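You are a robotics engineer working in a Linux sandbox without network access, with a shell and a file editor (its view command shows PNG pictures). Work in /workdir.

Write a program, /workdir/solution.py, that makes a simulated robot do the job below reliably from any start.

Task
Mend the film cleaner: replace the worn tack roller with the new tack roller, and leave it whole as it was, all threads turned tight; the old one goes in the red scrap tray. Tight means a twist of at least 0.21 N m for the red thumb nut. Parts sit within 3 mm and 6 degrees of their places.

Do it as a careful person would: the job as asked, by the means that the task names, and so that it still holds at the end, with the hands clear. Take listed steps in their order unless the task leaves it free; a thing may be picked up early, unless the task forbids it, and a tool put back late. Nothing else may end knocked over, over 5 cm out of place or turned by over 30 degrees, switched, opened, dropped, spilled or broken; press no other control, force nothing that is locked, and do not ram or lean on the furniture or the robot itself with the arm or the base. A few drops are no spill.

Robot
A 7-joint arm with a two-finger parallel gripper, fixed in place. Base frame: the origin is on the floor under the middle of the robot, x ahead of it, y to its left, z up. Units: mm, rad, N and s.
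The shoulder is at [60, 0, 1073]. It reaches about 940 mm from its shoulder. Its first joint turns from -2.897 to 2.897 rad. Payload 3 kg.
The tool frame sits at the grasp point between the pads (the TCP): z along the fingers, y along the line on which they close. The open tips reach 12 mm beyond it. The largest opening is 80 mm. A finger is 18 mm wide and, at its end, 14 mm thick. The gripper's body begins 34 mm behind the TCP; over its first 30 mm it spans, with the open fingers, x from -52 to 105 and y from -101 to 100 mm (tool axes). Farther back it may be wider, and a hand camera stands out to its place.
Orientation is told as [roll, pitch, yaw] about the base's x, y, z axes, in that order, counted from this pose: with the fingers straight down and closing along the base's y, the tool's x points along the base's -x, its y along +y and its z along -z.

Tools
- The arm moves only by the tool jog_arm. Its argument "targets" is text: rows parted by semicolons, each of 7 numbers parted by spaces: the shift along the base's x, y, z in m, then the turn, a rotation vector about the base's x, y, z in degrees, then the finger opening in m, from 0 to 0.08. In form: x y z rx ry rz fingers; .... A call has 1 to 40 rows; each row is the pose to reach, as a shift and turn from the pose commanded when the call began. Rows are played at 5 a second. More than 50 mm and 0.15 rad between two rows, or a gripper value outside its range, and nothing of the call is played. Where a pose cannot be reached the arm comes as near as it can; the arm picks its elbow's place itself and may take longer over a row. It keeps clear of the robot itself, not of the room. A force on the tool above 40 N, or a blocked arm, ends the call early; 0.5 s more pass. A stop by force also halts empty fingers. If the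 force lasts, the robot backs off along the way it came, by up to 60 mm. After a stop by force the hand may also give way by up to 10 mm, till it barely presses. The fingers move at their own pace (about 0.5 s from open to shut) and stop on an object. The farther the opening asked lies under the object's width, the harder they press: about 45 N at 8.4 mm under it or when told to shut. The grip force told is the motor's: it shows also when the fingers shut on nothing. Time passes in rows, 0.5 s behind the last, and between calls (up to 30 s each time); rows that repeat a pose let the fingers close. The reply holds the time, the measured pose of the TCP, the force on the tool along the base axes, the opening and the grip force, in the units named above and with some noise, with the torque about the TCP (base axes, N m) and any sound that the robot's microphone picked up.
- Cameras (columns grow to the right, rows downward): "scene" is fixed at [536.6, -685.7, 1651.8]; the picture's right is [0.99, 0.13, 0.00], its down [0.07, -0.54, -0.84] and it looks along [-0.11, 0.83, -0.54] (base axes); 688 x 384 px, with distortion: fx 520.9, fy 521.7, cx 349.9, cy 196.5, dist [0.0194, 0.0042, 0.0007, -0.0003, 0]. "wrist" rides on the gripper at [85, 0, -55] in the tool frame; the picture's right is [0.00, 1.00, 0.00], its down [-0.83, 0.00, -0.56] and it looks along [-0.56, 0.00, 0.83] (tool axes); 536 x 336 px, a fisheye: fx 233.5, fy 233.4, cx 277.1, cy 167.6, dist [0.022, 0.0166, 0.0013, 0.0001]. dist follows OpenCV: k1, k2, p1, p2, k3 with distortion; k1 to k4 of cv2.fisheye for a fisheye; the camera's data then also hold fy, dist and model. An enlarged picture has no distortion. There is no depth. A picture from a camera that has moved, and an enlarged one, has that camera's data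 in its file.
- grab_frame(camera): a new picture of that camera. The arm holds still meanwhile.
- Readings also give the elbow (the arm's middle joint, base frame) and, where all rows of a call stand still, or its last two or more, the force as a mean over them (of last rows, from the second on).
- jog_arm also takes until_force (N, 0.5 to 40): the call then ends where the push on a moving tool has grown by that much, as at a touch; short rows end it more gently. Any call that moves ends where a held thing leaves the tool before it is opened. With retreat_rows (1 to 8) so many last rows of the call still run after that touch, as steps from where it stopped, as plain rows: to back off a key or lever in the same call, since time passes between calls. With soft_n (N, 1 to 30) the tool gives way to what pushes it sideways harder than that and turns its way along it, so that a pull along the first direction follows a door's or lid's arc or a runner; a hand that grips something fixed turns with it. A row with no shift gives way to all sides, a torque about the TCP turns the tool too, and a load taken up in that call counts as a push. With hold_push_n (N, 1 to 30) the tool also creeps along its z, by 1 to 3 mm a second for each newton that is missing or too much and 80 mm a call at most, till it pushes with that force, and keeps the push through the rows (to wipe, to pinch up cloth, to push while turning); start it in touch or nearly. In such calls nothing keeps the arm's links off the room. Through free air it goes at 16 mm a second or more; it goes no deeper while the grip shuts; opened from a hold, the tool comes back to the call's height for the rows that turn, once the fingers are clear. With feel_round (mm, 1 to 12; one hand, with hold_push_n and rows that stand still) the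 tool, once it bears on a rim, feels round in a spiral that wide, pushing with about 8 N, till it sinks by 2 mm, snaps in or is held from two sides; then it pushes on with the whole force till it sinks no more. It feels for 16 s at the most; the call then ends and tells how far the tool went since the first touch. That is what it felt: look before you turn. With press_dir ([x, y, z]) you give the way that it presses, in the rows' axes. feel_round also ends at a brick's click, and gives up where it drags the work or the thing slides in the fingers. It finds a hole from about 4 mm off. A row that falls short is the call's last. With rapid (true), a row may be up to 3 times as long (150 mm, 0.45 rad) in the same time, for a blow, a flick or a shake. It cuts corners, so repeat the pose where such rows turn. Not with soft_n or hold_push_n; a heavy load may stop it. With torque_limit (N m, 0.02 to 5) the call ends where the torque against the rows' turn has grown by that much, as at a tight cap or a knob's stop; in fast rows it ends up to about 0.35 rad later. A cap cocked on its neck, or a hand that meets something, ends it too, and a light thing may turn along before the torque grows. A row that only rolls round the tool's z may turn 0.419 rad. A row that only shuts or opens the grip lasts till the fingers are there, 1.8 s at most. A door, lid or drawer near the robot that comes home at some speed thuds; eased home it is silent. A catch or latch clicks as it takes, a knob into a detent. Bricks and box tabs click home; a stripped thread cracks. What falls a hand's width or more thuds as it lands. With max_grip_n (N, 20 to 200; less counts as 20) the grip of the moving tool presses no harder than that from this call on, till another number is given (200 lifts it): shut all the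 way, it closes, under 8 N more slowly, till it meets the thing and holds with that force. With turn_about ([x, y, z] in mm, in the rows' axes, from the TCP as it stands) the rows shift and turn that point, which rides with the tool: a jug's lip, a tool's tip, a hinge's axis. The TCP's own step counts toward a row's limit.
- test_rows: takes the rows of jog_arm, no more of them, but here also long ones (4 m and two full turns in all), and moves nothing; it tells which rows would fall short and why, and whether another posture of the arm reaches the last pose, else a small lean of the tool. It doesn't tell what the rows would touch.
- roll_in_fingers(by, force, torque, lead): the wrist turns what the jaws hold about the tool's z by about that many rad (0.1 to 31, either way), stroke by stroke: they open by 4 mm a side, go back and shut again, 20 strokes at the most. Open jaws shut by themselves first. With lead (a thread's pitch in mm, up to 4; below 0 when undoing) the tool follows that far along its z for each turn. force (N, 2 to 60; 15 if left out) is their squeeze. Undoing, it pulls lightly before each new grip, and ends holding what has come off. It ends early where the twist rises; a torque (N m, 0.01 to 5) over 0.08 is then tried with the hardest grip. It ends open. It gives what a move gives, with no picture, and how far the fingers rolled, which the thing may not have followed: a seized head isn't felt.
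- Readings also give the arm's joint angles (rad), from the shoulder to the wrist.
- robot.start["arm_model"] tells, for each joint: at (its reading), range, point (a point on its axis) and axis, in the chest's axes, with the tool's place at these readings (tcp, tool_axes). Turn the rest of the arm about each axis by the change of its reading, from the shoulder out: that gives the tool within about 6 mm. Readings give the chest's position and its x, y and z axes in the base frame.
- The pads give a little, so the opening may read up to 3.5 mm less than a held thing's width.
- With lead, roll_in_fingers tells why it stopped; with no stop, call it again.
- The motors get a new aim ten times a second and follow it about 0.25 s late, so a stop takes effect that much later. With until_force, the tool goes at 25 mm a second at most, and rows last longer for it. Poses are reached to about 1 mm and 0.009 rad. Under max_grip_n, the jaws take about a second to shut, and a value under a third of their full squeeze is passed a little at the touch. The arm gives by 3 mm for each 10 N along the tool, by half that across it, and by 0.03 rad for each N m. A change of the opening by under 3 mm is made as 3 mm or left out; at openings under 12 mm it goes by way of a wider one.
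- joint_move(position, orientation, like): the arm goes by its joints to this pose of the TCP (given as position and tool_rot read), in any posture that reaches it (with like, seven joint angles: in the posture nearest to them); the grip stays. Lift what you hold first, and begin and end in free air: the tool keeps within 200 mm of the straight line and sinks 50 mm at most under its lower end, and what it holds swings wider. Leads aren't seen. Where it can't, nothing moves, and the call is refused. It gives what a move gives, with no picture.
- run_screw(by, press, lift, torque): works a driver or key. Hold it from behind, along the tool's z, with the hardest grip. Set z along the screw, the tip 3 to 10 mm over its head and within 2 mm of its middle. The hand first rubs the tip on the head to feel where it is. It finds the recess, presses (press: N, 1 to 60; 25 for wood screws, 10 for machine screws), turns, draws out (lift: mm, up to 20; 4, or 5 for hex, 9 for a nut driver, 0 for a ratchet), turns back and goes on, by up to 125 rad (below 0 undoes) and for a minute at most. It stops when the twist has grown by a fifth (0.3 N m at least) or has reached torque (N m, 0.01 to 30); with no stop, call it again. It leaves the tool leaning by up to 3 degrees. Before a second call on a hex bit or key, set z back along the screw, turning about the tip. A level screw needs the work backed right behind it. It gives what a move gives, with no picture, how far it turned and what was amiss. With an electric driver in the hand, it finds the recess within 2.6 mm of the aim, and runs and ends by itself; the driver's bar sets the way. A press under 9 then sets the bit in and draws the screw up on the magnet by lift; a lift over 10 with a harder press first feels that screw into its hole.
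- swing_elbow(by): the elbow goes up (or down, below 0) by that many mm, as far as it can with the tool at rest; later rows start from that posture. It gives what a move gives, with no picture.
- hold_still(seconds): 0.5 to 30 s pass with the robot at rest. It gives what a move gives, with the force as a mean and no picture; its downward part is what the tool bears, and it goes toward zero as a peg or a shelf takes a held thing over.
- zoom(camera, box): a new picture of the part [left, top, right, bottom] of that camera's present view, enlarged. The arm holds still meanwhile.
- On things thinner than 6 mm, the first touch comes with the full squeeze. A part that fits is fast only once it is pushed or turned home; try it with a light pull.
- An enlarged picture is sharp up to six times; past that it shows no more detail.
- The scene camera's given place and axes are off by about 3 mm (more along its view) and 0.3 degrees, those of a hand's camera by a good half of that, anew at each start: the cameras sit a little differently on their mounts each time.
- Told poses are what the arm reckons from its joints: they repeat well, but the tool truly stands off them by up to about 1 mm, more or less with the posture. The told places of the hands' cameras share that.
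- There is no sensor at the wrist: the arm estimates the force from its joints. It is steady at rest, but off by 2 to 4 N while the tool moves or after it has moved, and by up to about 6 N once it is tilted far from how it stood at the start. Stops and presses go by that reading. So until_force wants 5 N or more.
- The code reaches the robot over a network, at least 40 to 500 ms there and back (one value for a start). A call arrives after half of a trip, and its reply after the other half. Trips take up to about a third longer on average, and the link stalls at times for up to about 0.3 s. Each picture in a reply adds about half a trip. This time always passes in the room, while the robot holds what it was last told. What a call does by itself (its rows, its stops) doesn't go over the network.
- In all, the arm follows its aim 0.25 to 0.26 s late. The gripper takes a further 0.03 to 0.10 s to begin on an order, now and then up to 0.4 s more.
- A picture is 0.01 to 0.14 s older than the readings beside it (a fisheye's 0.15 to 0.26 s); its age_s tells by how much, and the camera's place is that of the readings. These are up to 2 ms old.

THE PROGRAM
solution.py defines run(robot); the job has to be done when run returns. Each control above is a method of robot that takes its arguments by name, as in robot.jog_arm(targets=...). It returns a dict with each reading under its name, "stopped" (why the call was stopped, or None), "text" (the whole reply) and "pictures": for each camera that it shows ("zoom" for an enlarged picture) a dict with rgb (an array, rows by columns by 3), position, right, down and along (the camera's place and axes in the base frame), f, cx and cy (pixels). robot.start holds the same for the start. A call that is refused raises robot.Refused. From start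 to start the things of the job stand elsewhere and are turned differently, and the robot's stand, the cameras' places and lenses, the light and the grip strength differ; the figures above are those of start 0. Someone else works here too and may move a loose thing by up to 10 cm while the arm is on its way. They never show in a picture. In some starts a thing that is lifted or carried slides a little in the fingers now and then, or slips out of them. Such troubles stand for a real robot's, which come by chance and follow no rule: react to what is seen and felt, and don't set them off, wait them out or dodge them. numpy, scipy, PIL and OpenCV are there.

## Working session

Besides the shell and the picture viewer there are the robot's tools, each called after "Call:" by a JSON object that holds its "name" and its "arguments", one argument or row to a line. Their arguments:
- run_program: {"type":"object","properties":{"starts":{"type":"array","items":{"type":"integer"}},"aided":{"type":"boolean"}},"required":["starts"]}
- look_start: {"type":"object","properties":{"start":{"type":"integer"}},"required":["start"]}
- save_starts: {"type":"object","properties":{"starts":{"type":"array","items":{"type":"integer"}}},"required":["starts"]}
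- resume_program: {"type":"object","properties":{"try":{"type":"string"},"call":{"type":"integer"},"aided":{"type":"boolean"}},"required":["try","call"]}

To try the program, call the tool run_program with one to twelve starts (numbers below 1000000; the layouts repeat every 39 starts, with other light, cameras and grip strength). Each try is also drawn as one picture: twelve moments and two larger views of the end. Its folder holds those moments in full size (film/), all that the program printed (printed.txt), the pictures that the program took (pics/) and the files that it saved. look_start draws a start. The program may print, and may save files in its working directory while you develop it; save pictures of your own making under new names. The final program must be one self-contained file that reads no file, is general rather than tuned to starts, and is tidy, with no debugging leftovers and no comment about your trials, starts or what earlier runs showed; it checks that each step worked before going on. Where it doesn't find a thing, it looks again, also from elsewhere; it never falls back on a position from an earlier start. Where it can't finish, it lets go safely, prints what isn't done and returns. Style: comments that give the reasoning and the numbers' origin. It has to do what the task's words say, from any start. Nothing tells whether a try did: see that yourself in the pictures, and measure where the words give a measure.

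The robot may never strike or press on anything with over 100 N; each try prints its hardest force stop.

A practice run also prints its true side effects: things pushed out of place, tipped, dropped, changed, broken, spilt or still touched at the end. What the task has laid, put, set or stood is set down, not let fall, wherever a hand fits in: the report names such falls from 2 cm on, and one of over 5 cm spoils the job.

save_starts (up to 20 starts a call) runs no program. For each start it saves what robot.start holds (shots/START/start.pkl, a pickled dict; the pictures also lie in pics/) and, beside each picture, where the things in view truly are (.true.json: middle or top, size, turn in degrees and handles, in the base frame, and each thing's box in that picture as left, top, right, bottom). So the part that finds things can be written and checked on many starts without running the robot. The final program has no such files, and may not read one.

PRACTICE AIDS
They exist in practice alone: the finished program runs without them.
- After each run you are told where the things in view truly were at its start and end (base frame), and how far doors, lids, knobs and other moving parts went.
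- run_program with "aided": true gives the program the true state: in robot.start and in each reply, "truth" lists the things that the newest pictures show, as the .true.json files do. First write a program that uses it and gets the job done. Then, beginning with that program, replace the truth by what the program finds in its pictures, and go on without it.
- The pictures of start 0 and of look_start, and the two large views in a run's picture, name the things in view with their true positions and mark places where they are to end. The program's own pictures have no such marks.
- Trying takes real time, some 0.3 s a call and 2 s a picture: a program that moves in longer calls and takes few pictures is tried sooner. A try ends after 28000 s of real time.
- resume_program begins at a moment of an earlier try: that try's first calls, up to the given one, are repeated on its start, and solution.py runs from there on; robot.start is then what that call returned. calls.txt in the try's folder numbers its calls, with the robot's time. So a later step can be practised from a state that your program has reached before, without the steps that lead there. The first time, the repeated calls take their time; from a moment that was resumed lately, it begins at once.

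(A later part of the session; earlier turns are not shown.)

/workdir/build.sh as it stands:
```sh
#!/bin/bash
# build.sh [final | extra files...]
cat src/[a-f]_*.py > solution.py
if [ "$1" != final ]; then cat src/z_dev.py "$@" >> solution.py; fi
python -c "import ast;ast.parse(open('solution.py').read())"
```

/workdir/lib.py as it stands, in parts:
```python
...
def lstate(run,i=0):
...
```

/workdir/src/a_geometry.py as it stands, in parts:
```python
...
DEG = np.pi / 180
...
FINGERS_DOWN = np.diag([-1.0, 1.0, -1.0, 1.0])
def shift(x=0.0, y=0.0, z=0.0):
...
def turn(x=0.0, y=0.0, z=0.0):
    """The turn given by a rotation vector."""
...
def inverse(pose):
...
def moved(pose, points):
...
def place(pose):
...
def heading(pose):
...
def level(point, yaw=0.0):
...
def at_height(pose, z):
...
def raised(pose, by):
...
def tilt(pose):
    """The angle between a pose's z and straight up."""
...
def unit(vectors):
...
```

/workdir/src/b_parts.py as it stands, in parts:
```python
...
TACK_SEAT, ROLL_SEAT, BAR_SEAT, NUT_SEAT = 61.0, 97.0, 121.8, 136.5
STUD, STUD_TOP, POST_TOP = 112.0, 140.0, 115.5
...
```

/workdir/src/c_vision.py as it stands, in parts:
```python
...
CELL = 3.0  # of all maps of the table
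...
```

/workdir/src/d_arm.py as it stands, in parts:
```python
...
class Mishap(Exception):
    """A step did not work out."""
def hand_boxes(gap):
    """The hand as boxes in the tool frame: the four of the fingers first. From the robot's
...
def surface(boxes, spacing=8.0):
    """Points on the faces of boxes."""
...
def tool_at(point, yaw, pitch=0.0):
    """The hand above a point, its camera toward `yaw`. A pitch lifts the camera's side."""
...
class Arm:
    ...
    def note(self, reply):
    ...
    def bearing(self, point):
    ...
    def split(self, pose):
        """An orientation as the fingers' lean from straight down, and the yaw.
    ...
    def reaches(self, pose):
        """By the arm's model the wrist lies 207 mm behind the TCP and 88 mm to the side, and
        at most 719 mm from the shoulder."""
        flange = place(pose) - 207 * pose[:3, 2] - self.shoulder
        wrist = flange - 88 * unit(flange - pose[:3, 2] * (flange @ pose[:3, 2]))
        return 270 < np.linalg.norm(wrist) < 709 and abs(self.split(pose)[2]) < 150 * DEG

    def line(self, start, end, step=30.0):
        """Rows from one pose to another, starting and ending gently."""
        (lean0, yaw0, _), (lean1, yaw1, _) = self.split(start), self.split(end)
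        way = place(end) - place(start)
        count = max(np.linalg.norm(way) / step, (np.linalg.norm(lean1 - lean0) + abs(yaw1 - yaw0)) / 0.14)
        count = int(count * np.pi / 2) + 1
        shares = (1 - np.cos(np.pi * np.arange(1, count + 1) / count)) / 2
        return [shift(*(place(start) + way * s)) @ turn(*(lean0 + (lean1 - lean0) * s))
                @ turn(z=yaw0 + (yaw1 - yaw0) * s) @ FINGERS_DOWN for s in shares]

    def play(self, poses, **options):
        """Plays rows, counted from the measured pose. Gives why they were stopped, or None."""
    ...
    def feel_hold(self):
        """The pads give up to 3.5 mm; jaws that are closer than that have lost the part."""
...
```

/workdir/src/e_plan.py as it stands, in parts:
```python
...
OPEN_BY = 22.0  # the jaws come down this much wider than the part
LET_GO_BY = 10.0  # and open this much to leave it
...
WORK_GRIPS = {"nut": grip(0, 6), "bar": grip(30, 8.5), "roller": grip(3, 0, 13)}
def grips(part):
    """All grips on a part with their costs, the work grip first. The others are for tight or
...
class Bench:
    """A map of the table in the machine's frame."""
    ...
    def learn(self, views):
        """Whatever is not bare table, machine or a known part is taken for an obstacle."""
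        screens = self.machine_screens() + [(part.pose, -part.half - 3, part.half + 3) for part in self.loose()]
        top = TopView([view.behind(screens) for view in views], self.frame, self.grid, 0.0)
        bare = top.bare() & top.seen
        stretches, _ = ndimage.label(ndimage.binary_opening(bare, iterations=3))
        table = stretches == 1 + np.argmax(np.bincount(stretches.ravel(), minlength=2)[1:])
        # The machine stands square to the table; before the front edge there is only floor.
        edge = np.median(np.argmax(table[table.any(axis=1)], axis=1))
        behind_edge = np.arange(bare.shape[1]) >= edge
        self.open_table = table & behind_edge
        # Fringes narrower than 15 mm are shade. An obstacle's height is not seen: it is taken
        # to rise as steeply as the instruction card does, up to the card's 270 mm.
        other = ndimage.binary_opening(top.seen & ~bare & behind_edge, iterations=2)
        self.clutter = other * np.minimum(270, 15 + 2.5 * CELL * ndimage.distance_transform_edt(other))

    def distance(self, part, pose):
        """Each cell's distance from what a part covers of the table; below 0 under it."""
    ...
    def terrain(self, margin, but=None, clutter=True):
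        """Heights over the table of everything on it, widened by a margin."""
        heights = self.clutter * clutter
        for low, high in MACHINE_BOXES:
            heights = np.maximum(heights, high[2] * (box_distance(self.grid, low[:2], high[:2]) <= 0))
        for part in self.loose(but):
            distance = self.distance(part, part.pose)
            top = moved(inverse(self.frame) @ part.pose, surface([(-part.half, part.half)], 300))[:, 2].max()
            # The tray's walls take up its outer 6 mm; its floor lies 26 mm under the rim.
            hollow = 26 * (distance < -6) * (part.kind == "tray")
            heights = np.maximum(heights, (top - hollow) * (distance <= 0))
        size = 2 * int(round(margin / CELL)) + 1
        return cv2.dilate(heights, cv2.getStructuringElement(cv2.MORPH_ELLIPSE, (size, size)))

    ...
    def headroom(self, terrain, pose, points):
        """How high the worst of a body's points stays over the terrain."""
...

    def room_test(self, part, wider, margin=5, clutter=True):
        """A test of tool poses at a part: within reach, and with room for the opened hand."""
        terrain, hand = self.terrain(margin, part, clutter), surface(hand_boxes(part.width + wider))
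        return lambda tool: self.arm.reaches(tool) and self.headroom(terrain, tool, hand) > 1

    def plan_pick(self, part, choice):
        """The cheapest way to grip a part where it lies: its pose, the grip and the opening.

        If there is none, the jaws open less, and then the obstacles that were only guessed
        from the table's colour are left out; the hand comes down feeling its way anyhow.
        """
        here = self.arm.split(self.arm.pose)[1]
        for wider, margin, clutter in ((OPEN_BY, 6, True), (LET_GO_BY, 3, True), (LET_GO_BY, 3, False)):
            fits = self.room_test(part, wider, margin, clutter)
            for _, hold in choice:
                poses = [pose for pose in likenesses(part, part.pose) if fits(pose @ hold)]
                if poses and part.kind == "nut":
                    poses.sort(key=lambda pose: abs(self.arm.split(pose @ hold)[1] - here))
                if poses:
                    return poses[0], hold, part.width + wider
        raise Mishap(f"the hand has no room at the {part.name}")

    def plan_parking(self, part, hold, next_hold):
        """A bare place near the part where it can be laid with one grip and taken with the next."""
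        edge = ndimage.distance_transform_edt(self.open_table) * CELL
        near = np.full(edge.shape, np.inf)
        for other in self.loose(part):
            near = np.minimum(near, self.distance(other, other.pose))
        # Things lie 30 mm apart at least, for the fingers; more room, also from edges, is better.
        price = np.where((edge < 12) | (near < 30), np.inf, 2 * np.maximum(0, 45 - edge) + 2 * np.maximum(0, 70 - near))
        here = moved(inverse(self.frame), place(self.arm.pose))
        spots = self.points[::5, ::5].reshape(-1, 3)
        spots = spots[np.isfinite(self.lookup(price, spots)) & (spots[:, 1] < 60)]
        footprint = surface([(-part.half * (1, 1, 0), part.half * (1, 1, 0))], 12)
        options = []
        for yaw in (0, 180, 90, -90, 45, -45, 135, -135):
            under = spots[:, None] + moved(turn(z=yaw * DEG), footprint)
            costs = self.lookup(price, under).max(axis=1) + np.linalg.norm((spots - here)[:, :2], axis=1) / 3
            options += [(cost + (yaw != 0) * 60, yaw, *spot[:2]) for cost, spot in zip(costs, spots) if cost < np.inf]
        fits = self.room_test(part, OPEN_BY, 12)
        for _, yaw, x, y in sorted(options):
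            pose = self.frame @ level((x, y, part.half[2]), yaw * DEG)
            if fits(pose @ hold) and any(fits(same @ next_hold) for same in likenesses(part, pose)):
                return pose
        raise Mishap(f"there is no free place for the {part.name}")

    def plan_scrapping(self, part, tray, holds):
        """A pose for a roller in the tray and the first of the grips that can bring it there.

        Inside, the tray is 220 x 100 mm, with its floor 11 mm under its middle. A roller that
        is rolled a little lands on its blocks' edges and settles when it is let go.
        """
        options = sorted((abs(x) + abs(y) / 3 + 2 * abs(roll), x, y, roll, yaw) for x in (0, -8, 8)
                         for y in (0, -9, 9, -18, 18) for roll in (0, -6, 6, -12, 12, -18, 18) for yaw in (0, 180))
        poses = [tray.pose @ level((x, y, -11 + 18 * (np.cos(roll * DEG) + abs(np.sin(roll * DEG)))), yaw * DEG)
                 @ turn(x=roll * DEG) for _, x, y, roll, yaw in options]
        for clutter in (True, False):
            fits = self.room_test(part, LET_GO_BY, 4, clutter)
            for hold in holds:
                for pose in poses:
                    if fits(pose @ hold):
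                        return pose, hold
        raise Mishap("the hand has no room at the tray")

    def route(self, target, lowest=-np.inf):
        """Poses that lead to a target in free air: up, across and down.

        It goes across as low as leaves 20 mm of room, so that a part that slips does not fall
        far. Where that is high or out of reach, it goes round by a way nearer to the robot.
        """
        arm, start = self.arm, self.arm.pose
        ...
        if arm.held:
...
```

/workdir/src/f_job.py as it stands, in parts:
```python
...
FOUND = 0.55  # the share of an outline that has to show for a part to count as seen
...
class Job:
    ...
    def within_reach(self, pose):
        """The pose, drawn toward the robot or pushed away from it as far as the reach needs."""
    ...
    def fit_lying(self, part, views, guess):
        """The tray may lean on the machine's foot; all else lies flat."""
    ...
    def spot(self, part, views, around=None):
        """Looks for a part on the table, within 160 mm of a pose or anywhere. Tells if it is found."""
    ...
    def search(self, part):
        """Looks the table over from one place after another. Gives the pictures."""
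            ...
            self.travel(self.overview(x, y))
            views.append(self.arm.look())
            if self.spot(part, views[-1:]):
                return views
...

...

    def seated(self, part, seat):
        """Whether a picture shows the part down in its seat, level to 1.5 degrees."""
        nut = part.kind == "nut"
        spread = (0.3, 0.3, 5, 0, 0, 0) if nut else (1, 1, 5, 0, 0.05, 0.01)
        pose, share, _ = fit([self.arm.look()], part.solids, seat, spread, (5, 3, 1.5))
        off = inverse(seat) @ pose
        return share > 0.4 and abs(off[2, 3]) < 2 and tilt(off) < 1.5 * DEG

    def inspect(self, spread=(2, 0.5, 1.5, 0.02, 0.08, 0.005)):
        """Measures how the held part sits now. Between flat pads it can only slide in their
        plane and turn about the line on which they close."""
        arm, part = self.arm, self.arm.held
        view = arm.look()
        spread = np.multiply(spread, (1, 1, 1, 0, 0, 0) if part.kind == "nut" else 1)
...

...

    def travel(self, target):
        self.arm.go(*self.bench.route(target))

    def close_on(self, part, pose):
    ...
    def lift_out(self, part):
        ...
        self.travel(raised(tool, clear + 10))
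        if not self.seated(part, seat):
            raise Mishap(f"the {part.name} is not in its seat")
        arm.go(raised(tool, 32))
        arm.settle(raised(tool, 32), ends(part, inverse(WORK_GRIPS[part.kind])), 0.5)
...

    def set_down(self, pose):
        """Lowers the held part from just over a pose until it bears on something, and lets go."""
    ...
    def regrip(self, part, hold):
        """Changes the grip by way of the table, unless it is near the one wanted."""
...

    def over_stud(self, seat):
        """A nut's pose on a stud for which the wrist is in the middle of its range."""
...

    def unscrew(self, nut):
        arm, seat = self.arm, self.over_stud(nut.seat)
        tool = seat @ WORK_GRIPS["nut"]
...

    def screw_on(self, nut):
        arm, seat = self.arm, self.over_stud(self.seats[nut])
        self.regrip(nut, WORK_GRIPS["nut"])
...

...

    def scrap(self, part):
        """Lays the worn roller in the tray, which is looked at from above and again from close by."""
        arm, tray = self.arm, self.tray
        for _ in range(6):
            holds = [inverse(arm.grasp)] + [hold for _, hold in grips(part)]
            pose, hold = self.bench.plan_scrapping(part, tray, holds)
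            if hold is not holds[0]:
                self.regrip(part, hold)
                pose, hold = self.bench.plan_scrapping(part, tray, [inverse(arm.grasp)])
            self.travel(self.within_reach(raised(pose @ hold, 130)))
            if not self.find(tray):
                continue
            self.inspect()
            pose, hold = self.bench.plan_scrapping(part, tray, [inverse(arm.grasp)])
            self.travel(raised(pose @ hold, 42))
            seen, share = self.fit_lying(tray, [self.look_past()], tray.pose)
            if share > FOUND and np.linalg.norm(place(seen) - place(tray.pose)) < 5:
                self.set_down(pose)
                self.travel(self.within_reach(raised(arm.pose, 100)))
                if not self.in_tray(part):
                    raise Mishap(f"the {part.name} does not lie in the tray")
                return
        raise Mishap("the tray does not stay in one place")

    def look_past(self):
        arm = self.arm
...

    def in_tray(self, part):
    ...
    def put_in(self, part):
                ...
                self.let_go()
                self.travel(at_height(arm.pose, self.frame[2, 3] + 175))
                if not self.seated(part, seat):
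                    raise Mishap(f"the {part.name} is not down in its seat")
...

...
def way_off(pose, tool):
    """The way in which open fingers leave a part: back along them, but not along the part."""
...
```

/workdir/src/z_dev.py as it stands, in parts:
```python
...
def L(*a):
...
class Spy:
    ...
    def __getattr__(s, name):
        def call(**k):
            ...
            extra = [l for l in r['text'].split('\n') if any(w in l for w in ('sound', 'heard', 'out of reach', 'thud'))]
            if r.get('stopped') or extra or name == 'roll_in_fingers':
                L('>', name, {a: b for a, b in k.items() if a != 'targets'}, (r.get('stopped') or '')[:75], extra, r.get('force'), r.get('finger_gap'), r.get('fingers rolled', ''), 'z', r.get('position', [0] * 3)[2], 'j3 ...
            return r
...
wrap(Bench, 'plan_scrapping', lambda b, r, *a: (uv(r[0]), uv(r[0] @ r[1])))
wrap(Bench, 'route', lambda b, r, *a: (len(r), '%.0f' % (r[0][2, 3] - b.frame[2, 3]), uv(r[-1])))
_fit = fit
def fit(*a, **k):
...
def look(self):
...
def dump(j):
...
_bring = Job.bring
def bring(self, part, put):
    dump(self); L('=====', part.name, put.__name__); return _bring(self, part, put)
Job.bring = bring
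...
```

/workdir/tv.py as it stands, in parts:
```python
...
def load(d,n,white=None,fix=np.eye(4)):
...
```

View /workdir/pics/v.png

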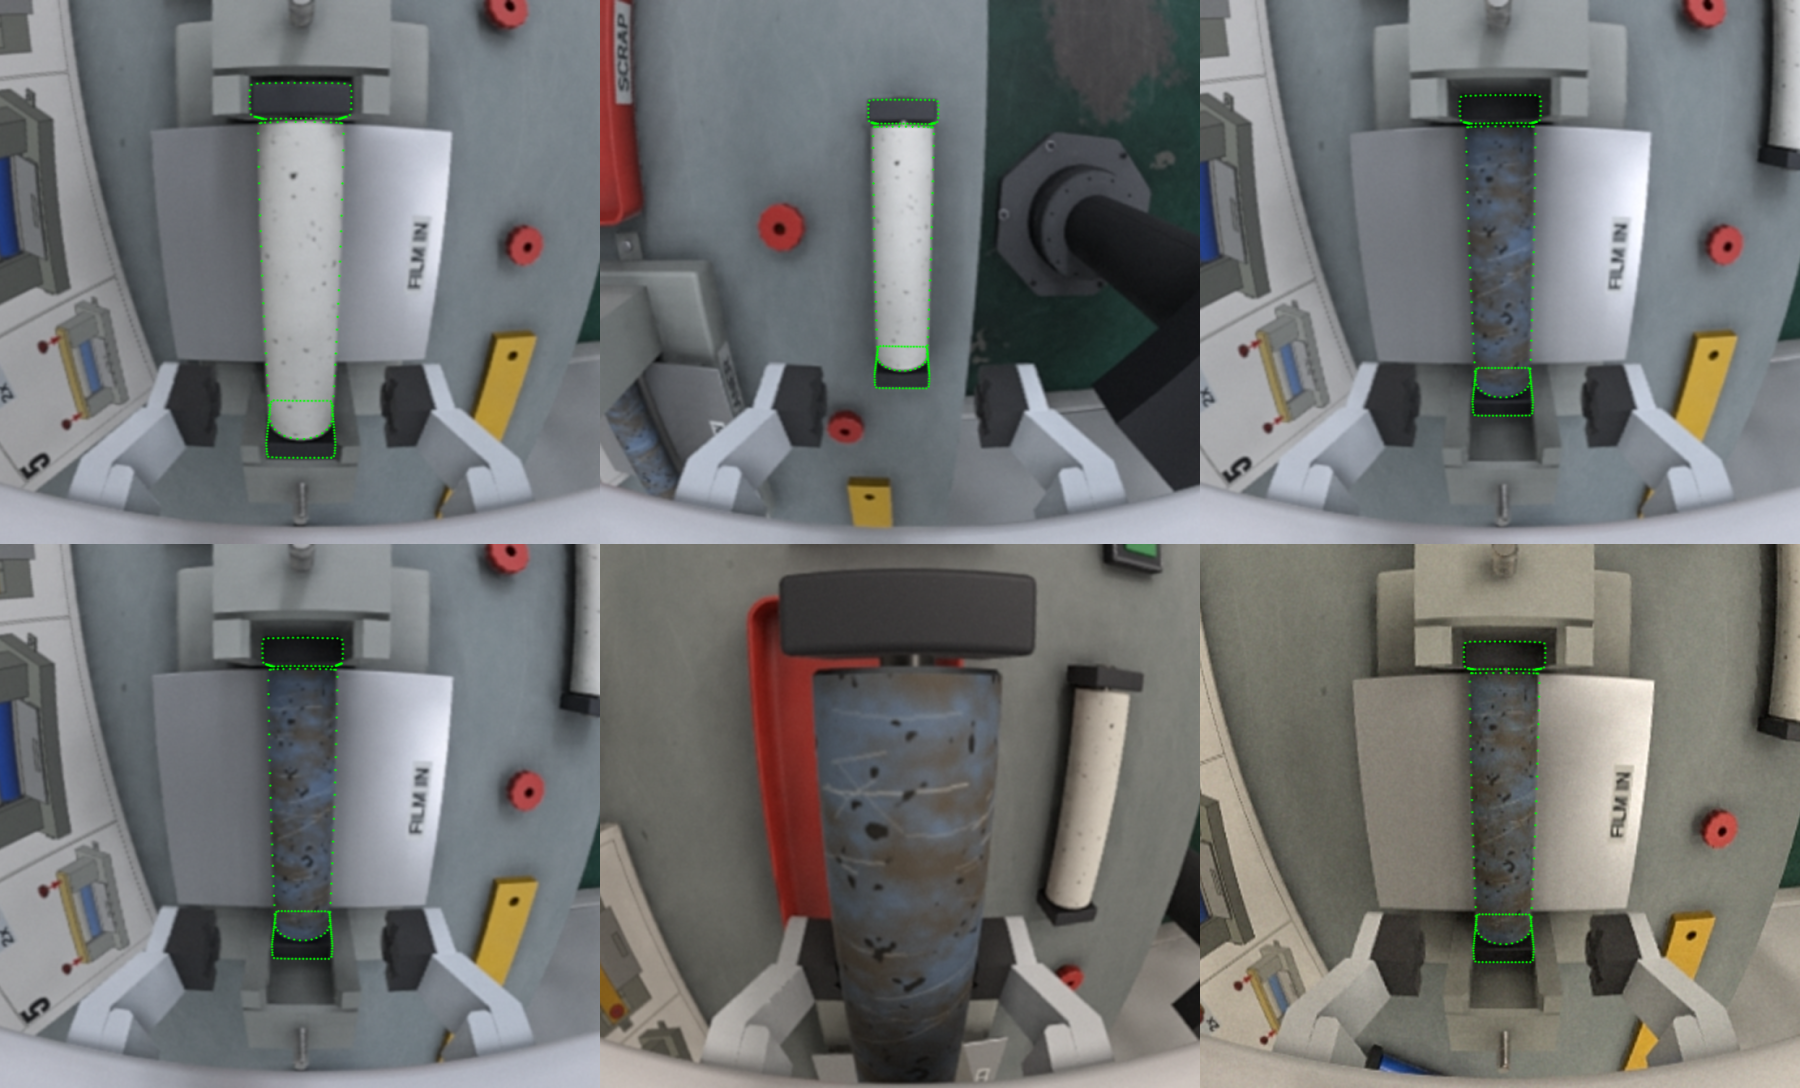

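```bash
cd /workdir; cat > ed.py <<'E'
def sub(f,a,b,n=1):
    f='/workdir/src/'+f; s=open(f).read()
    assert s.count(a)>=1, ('missing',a[:60])
    assert n==0 or s.count(a)==n, ('count',s.count(a),a[:60])
    open(f,'w').write(s.replace(a,b))
def between(f,a,b,new):
    f='/workdir/src/'+f; s=open(f).read()
    assert s.count(a)==1,('count',s.count(a),a)
    i=s.index(a); j=s.index(b,i+len(a)) if b else len(s)
    open(f,'w').write(s[:i]+new+s[j:])
E
cat > p1.py <<'E'
from ed import *
sub('d_arm.py','''        return 270 < np.linalg.norm(wrist) < 709 and abs(self.split(pose)[2]) < 150 * DEG
''','''        return 270 < np.linalg.norm(wrist) < 709

    def twist(self, pose):
        """How far the last joint is from the middle of its range."""
        return abs(self.split(pose)[2])

    def raise_elbow(self):
        """The arm eases its last joint by swinging the elbow out, and leaves it there."""
        if abs(self.reply["joint angles"][2]) > 0.6:
            with contextlib.suppress(self.robot.Refused):
                self.note(self.robot.swing_elbow(by=150))
            self.feel_hold()
''')
between('e_plan.py','    def room_test(','    def plan_pick(','''    def room_test(self, part, wider, margin, clutter=True, least=1.0):
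        """A test of tool poses at a part: within reach, and with room for the opened hand."""
        arm, terrain, hand = self.arm, self.terrain(margin, part, clutter), surface(hand_boxes(part.width + wider))
        return lambda tool: (arm.reaches(tool) and arm.twist(tool) < 150 * DEG
                             and self.headroom(terrain, tool, hand) > least)

''')
sub('e_plan.py','''        here = self.arm.split(self.arm.pose)[1]
''','')
sub('e_plan.py','''                if poses and part.kind == "nut":
                    poses.sort(key=lambda pose: abs(self.arm.split(pose @ hold)[1] - here))
                if poses:
                    return poses[0], hold, part.width + wider
''','''                if poses:
                    return min(poses, key=lambda pose: self.arm.twist(pose @ hold)), hold, part.width + wider
''')
sub('e_plan.py','''        self.clutter = other * np.minimum(270, 15 + 2.5 * CELL * ndimage.distance_transform_edt(other))
''','''        self.clutter = other * np.minimum(270, 15 + 2.5 * CELL * ndimage.distance_transform_edt(other))
        self.clutter[(self.terrain(20, clutter=False) > 0) & (self.clutter < 60)] = 0
''')
sub('e_plan.py','''            options += [(cost + (yaw != 0) * 60, yaw, *spot[:2]) for cost, spot in zip(costs, spots) if cost < np.inf]
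        fits = self.room_test(part, OPEN_BY, 12)
''','''            costs += 40 * self.arm.twist(self.frame @ turn(z=yaw * DEG) @ hold)
            options += [(cost, yaw, *spot[:2]) for cost, spot in zip(costs, spots) if cost < np.inf]
        fits = self.room_test(part, OPEN_BY, 12, least=-3)
''')
sub('e_plan.py','fits = self.room_test(part, LET_GO_BY, 4, clutter)','fits = self.room_test(part, LET_GO_BY, 3, clutter, least=-2)')
sub('e_plan.py','''            # The tray's walls take up its outer 6 mm; its floor lies 26 mm under the rim.
            hollow = 26 * (distance < -6) * (part.kind == "tray")''','''            # The tray's walls take up its outer 4 mm; its floor lies 26 mm under the rim.
            hollow = 26 * (distance < -4) * (part.kind == "tray")''')
between('e_plan.py','    def route(',None,'''    def route(self, target):
        """Poses that lead to a target in free air: up, across and down.

        It goes across as low as leaves 20 mm of room, so that a part that slips does not fall
        far. Where that is high or out of reach, it goes round by a way nearer to the robot.
        """
        arm, start = self.arm, self.arm.pose
        body = surface(hand_boxes(max(arm.gap, arm.opening)), 12)
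        if arm.held:
            body = np.vstack([body, moved(arm.grasp, surface([(-arm.held.half, arm.held.half)], 12))])
        terrain, best = self.terrain(18), None

        def rows(corners):
            return corners[:1] + [row for a, b in zip(corners, corners[1:]) for row in arm.line(a, b, 20)]

        for pull in (0, 100, 200):
            inward = [shift(*(pull * unit((arm.shoulder - place(pose)) * (1, 1, 0)))) @ pose for pose in (start, target)]
            corners = [start, *inward, target] if pull else [start, target]
            height = 20 - min(self.headroom(terrain, row, body) for row in rows([at_height(c, 0) for c in corners]))
            corners = [at_height(corner, max(height, corner[2, 3])) for corner in corners]
            cost = height + pull / 4 + 1000 * np.mean([not arm.reaches(row) for row in rows(corners)])
            if best is None or cost < best[0]:
                best = cost, corners + [target]
        return best[1]


''')
sub('f_job.py','''    def travel(self, target):
''','''    def travel(self, target):
        self.arm.raise_elbow()
''')
between('f_job.py','    def seated(','    def inspect(','''    def seated(self, part, seat):
        """Whether the part is down in its seat, to 1.5 mm, and level.

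        Heights show best aslant from the front. A roller's blocks are lost in the slots' shade.
        """
        point = place(inverse(self.frame) @ seat)
        self.travel(self.within_reach(self.frame @ tool_at((point[0], -25, max(point[2] + 45, 165)), -90 * DEG)))
        spread = (0.3, 0.3, 5, 0, 0, 0) if part.kind == "nut" else (1, 0.3, 5, 0, 0.05, 0.003)
        pose, share, _ = fit([self.arm.look()], part.solids[:1], seat, spread, (5, 3, 1.5))
        off = inverse(seat) @ pose
        return share > FOUND and abs(off[2, 3]) < 1.5 and tilt(off) < 1 * DEG

''')
sub('f_job.py','''        if not self.seated(part, seat):
            raise Mishap(f"the {part.name} is not in its seat")
''','')
sub('f_job.py','''                self.travel(at_height(arm.pose, self.frame[2, 3] + 175))
''','')
between('f_job.py','    def scrap(','    def look_past(','''    def scrap(self, part):
        """Lays the worn roller in the tray, once a look from just over it shows the tray still there."""
        arm, tray = self.arm, self.tray
        for _ in range(6):
            holds = [inverse(arm.grasp)] + [hold for _, hold in grips(part)]
            pose, hold = self.bench.plan_scrapping(part, tray, holds)
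            if hold is not holds[0]:
                self.regrip(part, hold)
                continue
            self.travel(raised(pose @ hold, 42))
            self.inspect()
            seen, share = self.fit_lying(tray, [self.look_past()], tray.pose)
            if share < FOUND or np.linalg.norm(place(seen) - place(tray.pose)) > 6:
                self.search(tray)
                continue
            self.set_down(pose)
            self.travel(self.within_reach(raised(arm.pose, 100)))
            if not self.in_tray(part):
                raise Mishap(f"the {part.name} does not lie in the tray")
            return
        raise Mishap("the tray does not stay in one place")

''')
sub('f_job.py','''            views.append(self.arm.look())
            if self.spot(part, views[-1:]):''','''            views.append(self.look_past())
            if self.spot(part, views[-1:]):''')
between('f_job.py','    def over_stud(','    def unscrew(','''    def over_stud(self, seat, way):
        """A nut's pose on a stud from which half a turn one way (1 undoes) keeps the last joint
        in the middle part of its range."""
        return level(place(seat), self.arm.bearing(place(seat)) - (135 + 80 * way) * DEG)

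''')
sub('f_job.py','self.over_stud(nut.seat)','self.over_stud(nut.seat, 1)')
sub('f_job.py','self.over_stud(self.seats[nut])','self.over_stud(self.seats[nut], -1)')
sub('z_dev.py',"name == 'roll_in_fingers':","name in ('roll_in_fingers', 'swing_elbow'):")
sub('z_dev.py',"'j3', r.get('joint angles', [0] * 3)[2])","'j3,7', r.get('joint angles', [0] * 7)[2::4], r['text'].split('\\n')[0][:100] if name == 'swing_elbow' else '', r.get('t'))")
sub('z_dev.py',"(r.get('stopped') or '')[:75]","(r.get('stopped') or '').replace('the force on the tool changed by as much as was asked','FORCE')[:60].split(';')[0]")
sub('z_dev.py',"'%.0f' % (r[0][2, 3] - b.frame[2, 3])","'%.0f' % (min(r[0][2, 3], r[-2][2, 3]) - b.frame[2, 3])")
sub('z_dev.py',"dump(self); L('=====', part.name, put.__name__); return _bring(self, part, put)","dump(self); L('=====', part.name); return _bring(self, part, put)")
E
python p1.py
cat > res.sh <<'E'
#!/bin/bash
# res.sh runs/NNN_startK CALL STEP : build a solution that goes on from a saved state
python - "$@" <<'P'
import sys,base64,zlib
run,n,step=sys.argv[1],int(sys.argv[2]),int(sys.argv[3])
b=base64.b64encode(zlib.compress(open(f'{run}/state{n:04d}.pkl','rb').read())).decode()
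open('xr.py','w').write(f'''
import base64, zlib
def _prep(j):
    d = pickle.loads(zlib.decompress(base64.b64decode("{b}")))
    j.frame = d['frame']; a = j.arm; a.mount = d['mount']; a.opening = d['opening']; a.grasp = d['grasp']; a.shoulder = d['shoulder']; _S['n'] = d['n']
    for p, (pose, seat, lost, s) in zip(j.parts, d['parts']):
        p.pose, p.seat, p.lost_at = pose, seat, lost
        if s is not None: j.seats[p] = s
        if p.name == d['held']: a.held = p
    j.bench = Bench(a, j.frame, j.parts); vars(j.bench).update(d['bench'])
Job.prepare = _prep
_steps = Job.steps
Job.steps = lambda j: _steps(j)[{step}:]
''')
P
shift 3; ./build.sh xr.py "$@"
E
chmod +x res.sh
cat > o1.py <<'E'
# offline planning over all layouts
from lib import *
import json,time
class R:
    def __init__(s,st): s.start=st
def world(k):
    st=pickle.load(open(f'shots/{k}/start.pkl','rb')); job=Job(R(st))
    T=json.load(open(glob.glob(f'shots/{k}/pics/*scene.true.json')[0]))
    return job,T
if __name__=='__main__':
    job,T=world(0); print(json.dumps(T)[:1500])
E
python o1.py; ls shots/0 shots/0/pics
```

```text
{"time_s": 0.0, "things": [{"name": "new tack roller", "centre": [142.0, 724.0, 758.0], "size": [182.0, 36.0, 36.0], "yaw": -160.0, "tilt": 0, "foot_top_z": [740.0, 776.0], "box": [256, 176, 312, 197]}, {"name": "white adhesive roll", "centre": [470.0, 491.0, 837.0], "size": [182.0, 36.0, 36.0], "yaw": -45.0, "tilt": 0, "foot_top_z": [819.0, 855.0], "box": [355, 197, 398, 228]}, {"name": "yellow bridge bar", "centre": [470.0, 491.0, 862.0], "size": [260.0, 40.0, 12.0], "yaw": -45.0, "tilt": 0, "foot_top_z": [856.0, 868.0], "box": [346, 185, 419, 233]}, {"name": "red thumb nut", "centre": [391.0, 571.0, 877.0], "size": [30.0, 30.0, 17.0], "yaw": -45.0, "tilt": 0, "foot_top_z":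 [868.0, 885.0], "box": [349, 179, 360, 188]}, {"name": "red thumb nut", "centre": [549.0, 412.0, 877.0], "size": [30.0, 30.0, 17.0], "yaw": -45.0, "tilt": 0, "foot_top_z": [868.0, 885.0], "box": [403, 215, 415, 225]}, {"name": "worn tack roller", "centre": [470.0, 491.0, 801.0], "size": [182.0, 36.0, 36.0], "yaw": -45.0, "tilt": 0, "foot_top_z": [783.0, 819.0], "box": [356, 207, 390, 239]}, {"name": "red scrap tray", "top": [697.0, 308.0, 744.0], "size": [220.0, 100.0], "yaw": -45.0}]}
shots/0:
pics
start.pkl

shots/0/pics:
000_scene.json
000_scene.png
000_scene.true.json
000_wrist.json
000_wrist.png
000_wrist.true.json
```

```bash
cd /workdir; cat > o1.py <<'E'
# offline planning over all layouts
from lib import *
import json,time
class R:
    def __init__(s,st): s.start=st
S=[lstate(r) for r in glob.glob('runs/021_start*')]
def world(k):
    st=pickle.load(open(f'shots/{k}/start.pkl','rb')); job=Job(R(st))
    T=sum((json.load(open(f))['things'] for f in glob.glob(f'shots/{k}/pics/*.true.json')),[])
    g=lambda n:[t for t in T if t['name'].startswith(n)][0]
    bar=g('yellow'); F=level((*bar['centre'][:2],740),bar['yaw']*DEG)
    if F[:3,1]@(place(F)-job.arm.shoulder)<0: F=F@turn(z=np.pi)
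    job.frame=F
    places = {job.nuts[0]: (-STUD, 0, NUT_SEAT), job.nuts[1]: (STUD, 0, NUT_SEAT), job.bar: (0, 0, BAR_SEAT), job.white: (0, 0, ROLL_SEAT), job.worn: (0, 0, TACK_SEAT)}
    for part, point in places.items(): part.pose = part.seat = job.seats[part] = F @ shift(*point)
    job.seats[job.new]=job.seats[job.worn]
    t=g('new'); job.new.pose=level(t['centre'],t['yaw']*DEG)
    t=g('red scrap'); job.tray.pose=level((*(t.get('top') or t['centre'])[:2],(t['top'][2]+11) if 'top' in t else t['centre'][2]),t['yaw']*DEG)
    b=job.bench=Bench(job.arm,F,job.parts); u,v=b.grid[...,0],b.grid[...,1]
    s=S[k%len(S)]
    b.clutter=s['bench']['clutter']*((v>150)&(u>-260)|(u>435)|(u<-590)); b.clutter[(b.terrain(20,clutter=False)>0)&(b.clutter<60)]=0
    b.open_table=(v>-258)&(u>-595)&(b.clutter==0)&(b.terrain(12,clutter=False)==0)&((v<150)|(u<-260))
    return job
def uv(j,p):
    m=inverse(j.frame)@p
    if m[2,2]<0: m=m@FINGERS_DOWN@turn(z=np.pi); return '[%.0f %.0f r%.0f p%.0f y%.0f]'%(*place(m)[:2],*Rotation.from_matrix(m[:3,:3]).as_euler('xyz',degrees=True))
    return '(%.0f %.0f y%.0f)'%(*place(m)[:2],heading(m)/DEG)
def sim(k):
    j=world(k); a,b=j.arm,j.bench; out=[]
    def travel(t):
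        r=[a.pose]+b.route(t); rows=[x for p,q in zip(r,r[1:]) for x in a.line(p,q)]
        if not all(a.reaches(x) for x in rows) or max(a.twist(x) for x in rows)>155*DEG: out.append('!!ROUTE%d/%.0f'%(sum(not a.reaches(x) for x in rows),max(a.twist(x) for x in rows)/DEG))
        a.pose=t
    def hold(p,h): a.held=p; a.grasp=inverse(h); p.seat=None; a.gap=p.width; a.opening=0
    def park(p,nh=None):
        pose=b.plan_parking(p,inverse(a.grasp),WORK_GRIPS[p.kind] if nh is None else nh); travel(raised(pose,25)@inverse(a.grasp)); p.pose=pose; a.held=None; a.gap=a.opening=p.width+10; out.append(uv(j,pose)); travel(j.within_reach(raised(a.pose,100)))
    def pick(p,ch):
        pose,h,a.opening=b.plan_pick(p,ch); travel(j.within_reach(raised(pose@h,150))); travel(shift(*(way_off(pose,pose@h)*45))@pose@h); a.pose=raised(pose@h,15); hold(p,h)
        if h is not ch[0][1] or a.opening<p.width+20: out.append('PICK'+uv(j,pose@h)+'%.0f'%(a.opening-p.width))
        return h is ch[0][1]
    a.pose=j.frame@tool_at((-112,0,180),0)
    try:
        for n in j.nuts:
            s=j.over_stud(n.seat,1); a.opening=51; travel(raised(s@WORK_GRIPS['nut'],40)); a.pose=raised(s@turn(z=160*DEG)@WORK_GRIPS['nut'],25); hold(n,WORK_GRIPS['nut']); park(n)
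        for p in (j.bar,j.white,j.worn):
            a.opening=p.width+14; travel(at_height(p.seat@WORK_GRIPS[p.kind],740+178)); hold(p,WORK_GRIPS[p.kind])
            if p is not j.worn: park(p)
        holds=[inverse(a.grasp)]+[h for _,h in grips(p)]; pose,h=b.plan_scrapping(p,j.tray,holds)
        if h is not holds[0]: out.append('REGRIP'); park(p,h); pick(p,[(0,h)]+grips(p))
        out.append('TRAY'+uv(j,pose@h)); travel(raised(pose@h,42)); p.pose=pose; a.held=None; travel(j.within_reach(raised(a.pose,58)))
        for p in (j.new,j.white,j.bar,*j.nuts):
            if not pick(p,grips(p)): park(p); pick(p,grips(p))
            s=j.over_stud(j.seats[p],-1) if p.kind=='nut' else j.seats[p]
            travel(at_height(s@WORK_GRIPS[p.kind],740+160)); a.held=None; p.pose=p.seat=j.seats[p]
            pt=place(inverse(j.frame)@p.seat); t=j.frame@tool_at((pt[0],-25,max(pt[2]+45,165)),-90*DEG)
            if not a.reaches(t): out.append('!!LOOK')
            travel(j.within_reach(t))
    except Mishap as e: out.append('!! '+str(e))
    print(k,'sh(%.0f %.0f)'%tuple(moved(inverse(j.frame),a.shoulder)[:2]),*out,flush=True)
if __name__=='__main__':
    for k in (map(int,sys.argv[1:]) if sys.argv[1:] else range(39)): sim(k)
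E
time python o1.py
```

```text
0 sh(57 -637) (-240 15 y-45) (195 -120 y-45) (-30 -165 y0) (240 -210 y0) TRAY[293 31 r0 p-13 y-0] PICK[-395 -64 r0 p-13 y65]-34 PICK[243 -210 r0 p-13 y-0]-34 PICK[-0 -165 r0 p0 y-0]-40 PICK[-240 15 r0 p0 y-45]-29 PICK[195 -120 r0 p0 y-45]-29
1 sh(57 -737) (-180 -135 y-45) (195 -120 y-45) (15 -195 y0) (315 -210 y0) TRAY[293 21 r0 p-13 y-0] PICK[-291 -83 r0 p-13 y-105]-34 PICK[318 -210 r0 p-13 y-0]-34 PICK[45 -195 r0 p0 y-0]-40 PICK[-180 -135 r0 p0 y-15]-29 PICK[195 -120 r0 p0 y-45]-29
2 sh(108 -738) (-180 -135 y-45) (195 -120 y-45) (15 -195 y0) (-330 -150 y-45) TRAY[293 30 r0 p-13 y-0] PICK[-271 -17 r-0 p-13 y97]-34 (-465 -150 y135) PICK[-467 -148 r0 p-13 y135]-34 PICK[-328 -152 r0 p-13 y-45]-34 PICK[45 -195 r0 p0 y-0]-40 PICK[-180 -135 r0 p0 y-15]-29 PICK[195 -120 r0 p0 y-45]-29
3 sh(57 -637) (-240 -75 y-45) (195 -120 y-45) (-30 -165 y0) (-330 -135 y-45) TRAY[293 31 r0 p-13 y-0] PICK[-303 61 r0 p0 y-5]-34 (-480 -135 y-45) PICK[-478 -137 r0 p-13 y-45]-34 PICK[-328 -137 r0 p-13 y-45]-34 PICK[-0 -165 r0 p0 y-0]-40 PICK[-240 -75 r0 p0 y-15]-29 PICK[195 -120 r0 p0 y-45]-29
4 sh(-42 -687) (-30 -165 y-45) (195 -120 y-45) (-360 -105 y-45) (135 -210 y0) TRAY[294 30 r0 p-13 y-0] PICK[-223 -77 r0 p-13 y-44]-34 (-480 -135 y-45) PICK[-478 -137 r0 p-13 y-45]-34 PICK[138 -210 r0 p-13 y-0]-34 PICK[-339 -126 r0 p0 y-45]-40 PICK[-30 -165 r0 p0 y-45]-29 PICK[195 -120 r0 p0 y-75]-29
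5 sh(15 -670) (-255 -15 y-45) (195 -120 y-45) (-30 -165 y0) (-315 -105 y-45) TRAY[293 30 r0 p-13 y-0] PICK[-208 110 r0 p-13 y103]-34 (-420 -135 y-45) PICK[-418 -137 r0 p-13 y-45]-34 PICK[-313 -107 r0 p-13 y-45]-34 PICK[0 -165 r0 p0 y-0]-40 PICK[-255 -15 r0 p0 y-15]-29 PICK[195 -120 r0 p0 y-75]-29
6 sh(57 -688) (-180 -135 y-45) (195 -120 y-45) (15 -195 y0) (-375 -135 y-45) TRAY[293 30 r0 p-13 y-0] PICK[-341 -2 r0 p12 y-30]-34 (-495 -150 y-45) PICK[-497 -148 r0 p-13 y135]-34 PICK[-373 -137 r0 p-13 y-45]-34 PICK[45 -195 r0 p0 y-0]-40 PICK[-180 -135 r0 p0 y-15]-29 PICK[195 -120 r0 p0 y-45]-29
7 sh(7 -687) (-240 15 y-45) (195 -120 y-45) (-30 -165 y0) (-300 -135 y-45) TRAY[292 30 r0 p-13 y-0] !! the hand has no room at the new tack roller
8 sh(-93 -637) (-240 15 y-45) (195 -120 y-45) (-0 -195 y0) (-450 -135 y-45) TRAY[293 31 r0 p-13 y-0] PICK[-275 -124 r0 p-13 y-32]-34 PICK[-448 -137 r0 p-13 y-45]-34 PICK[30 -195 r0 p0 y-0]-40 PICK[-240 15 r0 p0 y-45]-29 PICK[195 -120 r0 p0 y-75]-29
9 sh(7 -638) (-240 15 y-45) (195 -120 y-45) (-30 -165 y0) (-315 -120 y-45) TRAY[293 30 r0 p-13 y-0] PICK[-327 101 r-0 p-13 y69]-34 (-465 -120 y-45) PICK[-463 -122 r0 p-13 y-45]-34 PICK[-313 -122 r0 p-13 y-45]-34 PICK[-0 -165 r0 p0 y-0]-40 PICK[-240 15 r0 p0 y-45]-29 PICK[195 -120 r0 p0 y-75]-29
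10 sh(57 -688) (-90 -165 y-45) (195 -120 y-45) (-375 -90 y-45) (75 -210 y0) TRAY[293 30 r0 p-13 y-0] PICK[-205 -86 r0 p-13 y109]-34 (-465 -210 y0) PICK[-462 -210 r0 p-13 y-0]-34 PICK[78 -210 r0 p-13 y-0]-34 PICK[-354 -111 r0 p0 y-45]-40 PICK[-90 -165 r0 p0 y-15]-29 PICK[195 -120 r0 p0 y-45]-29
11 sh(57 -738) (-105 -165 y-45) (195 -120 y-45) (90 -210 y0) (330 -150 y-45) TRAY[293 21 r0 p-13 y-0] PICK[-253 -103 r0 p-13 y28]-34 PICK[332 -152 r0 p-13 y-45]-34 PICK[120 -210 r0 p0 y-0]-40 PICK[-105 -165 r0 p0 y-15]-29 PICK[195 -120 r0 p0 y-45]-29
12 sh(107 -638) (-240 -75 y-45) (195 -120 y-45) (-30 -165 y0) (-360 -135 y-45) TRAY[293 30 r0 p-13 y-0] PICK[-332 26 r0 p-13 y55]-34 (-225 45 y45) PICK[-223 47 r0 p-13 y45]-34 PICK[-358 -137 r0 p-13 y-45]-34 PICK[-0 -165 r0 p0 y-0]-40 PICK[-240 -75 r0 p0 y-15]-29 PICK[195 -120 r0 p0 y-45]-29
13 sh(57 -637) (-240 15 y-45) (195 -120 y-45) (-0 -195 y0) (330 -150 y-45) TRAY[293 31 r0 p-13 y-0] PICK[-284 -127 r0 p-13 y5]-34 PICK[332 -152 r0 p-13 y-45]-34 PICK[30 -195 r0 p0 y-0]-40 PICK[-240 15 r0 p0 y-45]-29 PICK[195 -120 r0 p0 y-45]-29
14 sh(57 -637) (-240 -75 y-45) (195 -120 y-45) (-30 -165 y0) (-330 -135 y-45) TRAY[293 31 r0 p-13 y-0] PICK[-356 75 r0 p-13 y119]-34 PICK[-328 -137 r0 p-13 y-45]-34 PICK[-0 -165 r0 p0 y-0]-40 PICK[-240 -75 r0 p0 y-15]-29 PICK[195 -120 r0 p0 y-45]-29
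15 sh(57 -688) (-105 -165 y-45) (195 -120 y-45) (-330 -105 y-45) (60 -195 y0) TRAY[293 30 r0 p-13 y-0] PICK[-245 -23 r0 p-13 y-44]-34 PICK[63 -195 r0 p-13 y-0]-34 PICK[-309 -126 r0 p0 y-45]-40 PICK[-105 -165 r0 p0 y-15]-29 PICK[195 -120 r0 p0 y-45]-29
16 sh(207 -588) (-240 30 y-45) (195 -120 y-45) (-30 -165 y0) (240 -210 y0) TRAY[293 30 r0 p-13 y-0] PICK[-280 -140 r0 p-13 y48]-34 PICK[243 -210 r0 p-13 y-0]-34 PICK[0 -165 r0 p0 y-0]-40 PICK[-240 30 r0 p0 y15]-29 PICK[195 -120 r0 p0 y-45]-29
17 sh(-42 -638) (-255 -15 y-45) (195 -120 y-45) (-30 -165 y0) (-315 -105 y-45) TRAY[293 30 r0 p-13 y-0] PICK[-230 114 r0 p-13 y16]-34 PICK[-313 -107 r0 p-13 y-45]-34 PICK[-0 -165 r0 p0 y-0]-40 PICK[-255 -15 r0 p0 y-15]-29 PICK[195 -120 r0 p0 y-75]-29
18 sh(57 -637) (-180 -135 y-45) (195 -120 y-45) (15 -195 y0) (-345 -135 y-45) TRAY[293 31 r0 p-13 y-0] PICK[-298 7 r0 p-13 y-58]-34 PICK[-343 -137 r0 p-13 y-45]-34 PICK[45 -195 r0 p0 y-0]-40 PICK[-180 -135 r0 p0 y-15]-29 PICK[195 -120 r0 p0 y-45]-29
19 sh(107 -687) (-180 -135 y-45) (195 -120 y-45) (15 -195 y0) (-345 -195 y0) TRAY[294 30 r0 p-13 y-0] PICK[-290 -11 r0 p-13 y86]-34 PICK[-342 -195 r0 p-13 y-0]-34 PICK[45 -195 r0 p0 y-0]-40 PICK[-180 -135 r0 p0 y-15]-29 PICK[195 -120 r0 p0 y-45]-29
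20 sh(-42 -687) (-105 -165 y-45) (195 -120 y-45) (-345 -105 y-45) (60 -195 y0) TRAY[294 30 r0 p-13 y-0] PICK[-250 -33 r0 p-13 y-44]-34 PICK[63 -195 r0 p-13 y-0]-34 PICK[-324 -126 r0 p0 y-45]-40 PICK[-105 -165 r0 p0 y-45]-29 PICK[195 -120 r0 p0 y-75]-29
21 sh(7 -687) (-180 -135 y-45) (195 -120 y-45) (15 -195 y0) (-330 -135 y-45) TRAY[292 30 r0 p-13 y-0] PICK[-266 5 r0 p-13 y-22]-34 PICK[-328 -137 r0 p-13 y-45]-34 PICK[45 -195 r0 p0 y-0]-40 PICK[-180 -135 r0 p0 y-15]-29 PICK[195 -120 r0 p0 y-75]-29
22 sh(115 -520) (-240 -75 y-45) !!ROUTE2/80 (75 -165 y-45) (-150 -195 y0) !!ROUTE12/69 (255 -195 y0) !!ROUTE5/69 REGRIP (-405 0 y-45) PICK[-370 -35 r0 p-13 y135]-34 TRAY[197 57 r0 p-13 y-89] PICK[-331 94 r0 p-13 y132]-34 !!ROUTE6/69 PICK[258 -195 r0 p-13 y-0]-34 !!ROUTE11/69 PICK[-120 -195 r0 p0 y-0]-40 PICK[-240 -75 r0 p0 y-15]-29 !!ROUTE2/6 PICK[75 -165 r0 p0 y-45]-29 !!ROUTE1/80
23 sh(-85 -570) (-240 15 y-45) (195 -120 y-45) (-30 -165 y0) (-315 -60 y-45) TRAY[293 30 r0 p-13 y-0] PICK[-169 136 r0 p-13 y174]-34 PICK[-313 -62 r0 p-13 y-45]-34 PICK[0 -165 r0 p0 y-0]-40 PICK[-240 15 r0 p0 y-45]-29 PICK[195 -120 r0 p0 y-75]-29
24 sh(108 -738) (-165 -150 y-45) (195 -120 y-45) (30 -210 y0) (330 -150 y-45) TRAY[293 30 r0 p-13 y-0] PICK[-301 -57 r0 p-13 y99]-34 PICK[332 -152 r0 p-13 y-45]-34 PICK[60 -210 r0 p0 y-0]-40 PICK[-165 -150 r0 p0 y-15]-29 PICK[195 -120 r0 p0 y-45]-29
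25 sh(57 -637) (-165 -150 y-45) (195 -120 y-45) (30 -210 y0) (-450 -105 y-45) TRAY[293 31 r0 p-13 y-0] PICK[-272 -91 r0 p-13 y-94]-34 PICK[-448 -107 r0 p-13 y-45]-34 PICK[60 -210 r0 p0 y-0]-40 PICK[-165 -150 r0 p0 y-15]-29 PICK[195 -120 r0 p0 y-45]-29
26 sh(-143 -537) (-240 15 y-45) (195 -120 y-45) (-30 -165 y0) (-315 -60 y-45) TRAY[293 30 r0 p-13 y-0] PICK[-284 200 r0 p-13 y-119]-34 PICK[-313 -62 r0 p-13 y-45]-34 PICK[-0 -165 r0 p0 y-0]-40 PICK[-240 15 r0 p0 y-45]-29 PICK[195 -120 r0 p0 y-75]-29
27 sh(57 -738) (-165 -150 y-45) (75 -165 y-45) (-360 -90 y-45) (360 -90 y-90) REGRIP (-60 -225 y0) PICK[-110 -225 r0 p-13 y-0]-34 TRAY[207 -55 r0 p-13 y90] PICK[-259 7 r-0 p12 y-32]-34 (-465 -135 y-45) PICK[-467 -133 r0 p-13 y135]-34 PICK[360 -93 r0 p-13 y-90]-34 PICK[-339 -111 r0 p0 y-45]-40 PICK[-165 -150 r0 p0 y-15]-29 PICK[75 -165 r0 p0 y-45]-29
28 sh(8 -588) (-165 -150 y-45) (195 -120 y-45) (30 -210 y0) (-435 0 y-45) TRAY[294 30 r0 p-13 y-0] PICK[-276 -100 r0 p-13 y71]-34 PICK[-433 -2 r0 p-13 y-45]-34 PICK[60 -210 r0 p0 y-0]-40 PICK[-165 -150 r0 p0 y-15]-29 PICK[195 -120 r0 p0 y-75]-29
29 sh(-42 -687) (-180 -135 y-45) (195 -120 y-45) (15 -195 y0) (-360 -135 y-45) TRAY[294 30 r0 p-13 y-0] PICK[-316 55 r0 p-13 y98]-34 PICK[-358 -137 r0 p-13 y-45]-34 PICK[45 -195 r0 p0 y-0]-40 PICK[-180 -135 r0 p0 y-45]-29 PICK[195 -120 r0 p0 y-75]-29
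30 sh(7 -638) (-240 45 y-45) (195 -120 y-45) (-30 -165 y0) (-420 -135 y-45) TRAY[293 30 r0 p-13 y-0] PICK[-310 -47 r-0 p-13 y-63]-34 PICK[-418 -137 r0 p-13 y-45]-34 PICK[-0 -165 r0 p0 y-0]-40 PICK[-240 45 r0 p0 y-45]-29 PICK[195 -120 r0 p0 y-75]-29
31 sh(-93 -737) (-105 -165 y-45) (195 -120 y-45) (-330 -0 y-90) (60 -195 y0) REGRIP (-465 -135 y-45) PICK[-430 -170 r0 p-13 y135]-34 TRAY[240 30 r12 p-13 y-3] PICK[-208 -60 r0 p-13 y80]-34 (-465 -135 y-45) PICK[-463 -137 r0 p-13 y-45]-34 PICK[63 -195 r0 p-13 y-0]-34 PICK[-330 -30 r0 p0 y-90]-40 PICK[-105 -165 r0 p0 y-45]-29 PICK[195 -120 r0 p0 y-75]-29
32 sh(107 -638) (-150 -150 y-45) (195 -120 y-45) (45 -210 y0) (-420 -135 y-45) TRAY[293 30 r0 p-13 y-0] PICK[-283 -60 r0 p-13 y-79]-34 PICK[-418 -137 r0 p-13 y-45]-34 PICK[75 -210 r0 p0 y-0]-40 PICK[-150 -150 r0 p0 y-15]-29 PICK[195 -120 r0 p0 y-45]-29
33 sh(-42 -638) (-180 -135 y-45) (195 -120 y-45) (15 -195 y0) (-375 -135 y-45) TRAY[293 30 r0 p-13 y-0] PICK[-261 2 r0 p-13 y4]-34 PICK[-373 -137 r0 p-13 y-45]-34 PICK[45 -195 r0 p0 y-0]-40 PICK[-180 -135 r0 p0 y-15]-29 PICK[195 -120 r0 p0 y-75]-29
34 sh(57 -688) (-180 -135 y-45) (195 -120 y-45) (15 -195 y0) (315 -210 y0) TRAY[293 30 r0 p-13 y-0] PICK[-297 -46 r0 p-13 y52]-34 PICK[318 -210 r0 p-13 y-0]-34 PICK[45 -195 r0 p0 y-0]-40 PICK[-180 -135 r0 p0 y-15]-29 PICK[195 -120 r0 p0 y-45]-29
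35 sh(7 -687) (-180 -135 y-45) (195 -120 y-45) (15 -195 y0) (-405 -135 y-45) TRAY[292 30 r0 p-13 y-0] PICK[-283 -1 r0 p-13 y67]-34 PICK[-403 -137 r0 p-13 y-45]-34 PICK[45 -195 r0 p0 y-0]-40 PICK[-180 -135 r0 p0 y-15]-29 PICK[195 -120 r0 p0 y-75]-29
36 sh(107 -638) (-255 -30 y-45) (195 -120 y-45) (-30 -165 y0) (-315 -120 y-45) TRAY[293 30 r0 p-13 y-0] PICK[-238 110 r0 p-13 y115]-34 (-435 -210 y0) PICK[-432 -210 r0 p-13 y-0]-34 PICK[-313 -122 r0 p-13 y-45]-34 PICK[-0 -165 r0 p0 y-0]-40 PICK[-255 -30 r0 p0 y-15]-29 PICK[195 -120 r0 p0 y-45]-29
37 sh(-85 -670) (-240 45 y-45) (75 -165 y-45) (-150 -180 y0) (255 -195 y0) REGRIP (-435 -75 y-45) PICK[-470 -40 r0 p0 y-45]-34 TRAY[204 60 r0 p0 y-92] PICK[-332 -9 r0 p-13 y-49]-34 PICK[258 -195 r0 p-13 y-0]-34 PICK[-120 -180 r0 p0 y-0]-40 PICK[-240 45 r0 p0 y-45]-29 PICK[75 -165 r0 p0 y-75]-29
38 sh(107 -738) (-90 -165 y-45) (195 -120 y-45) (105 -210 y0) (-390 -180 y0) TRAY[293 30 r0 p-13 y-0] PICK[-216 -129 r0 p-13 y-77]-34 PICK[-387 -180 r0 p-13 y-0]-34 PICK[135 -210 r0 p0 y-0]-40 PICK[-90 -165 r0 p0 y-15]-29 PICK[195 -120 r0 p0 y-45]-29
real	3m46.549s
user	3m18.401s
sys	0m26.149s
```

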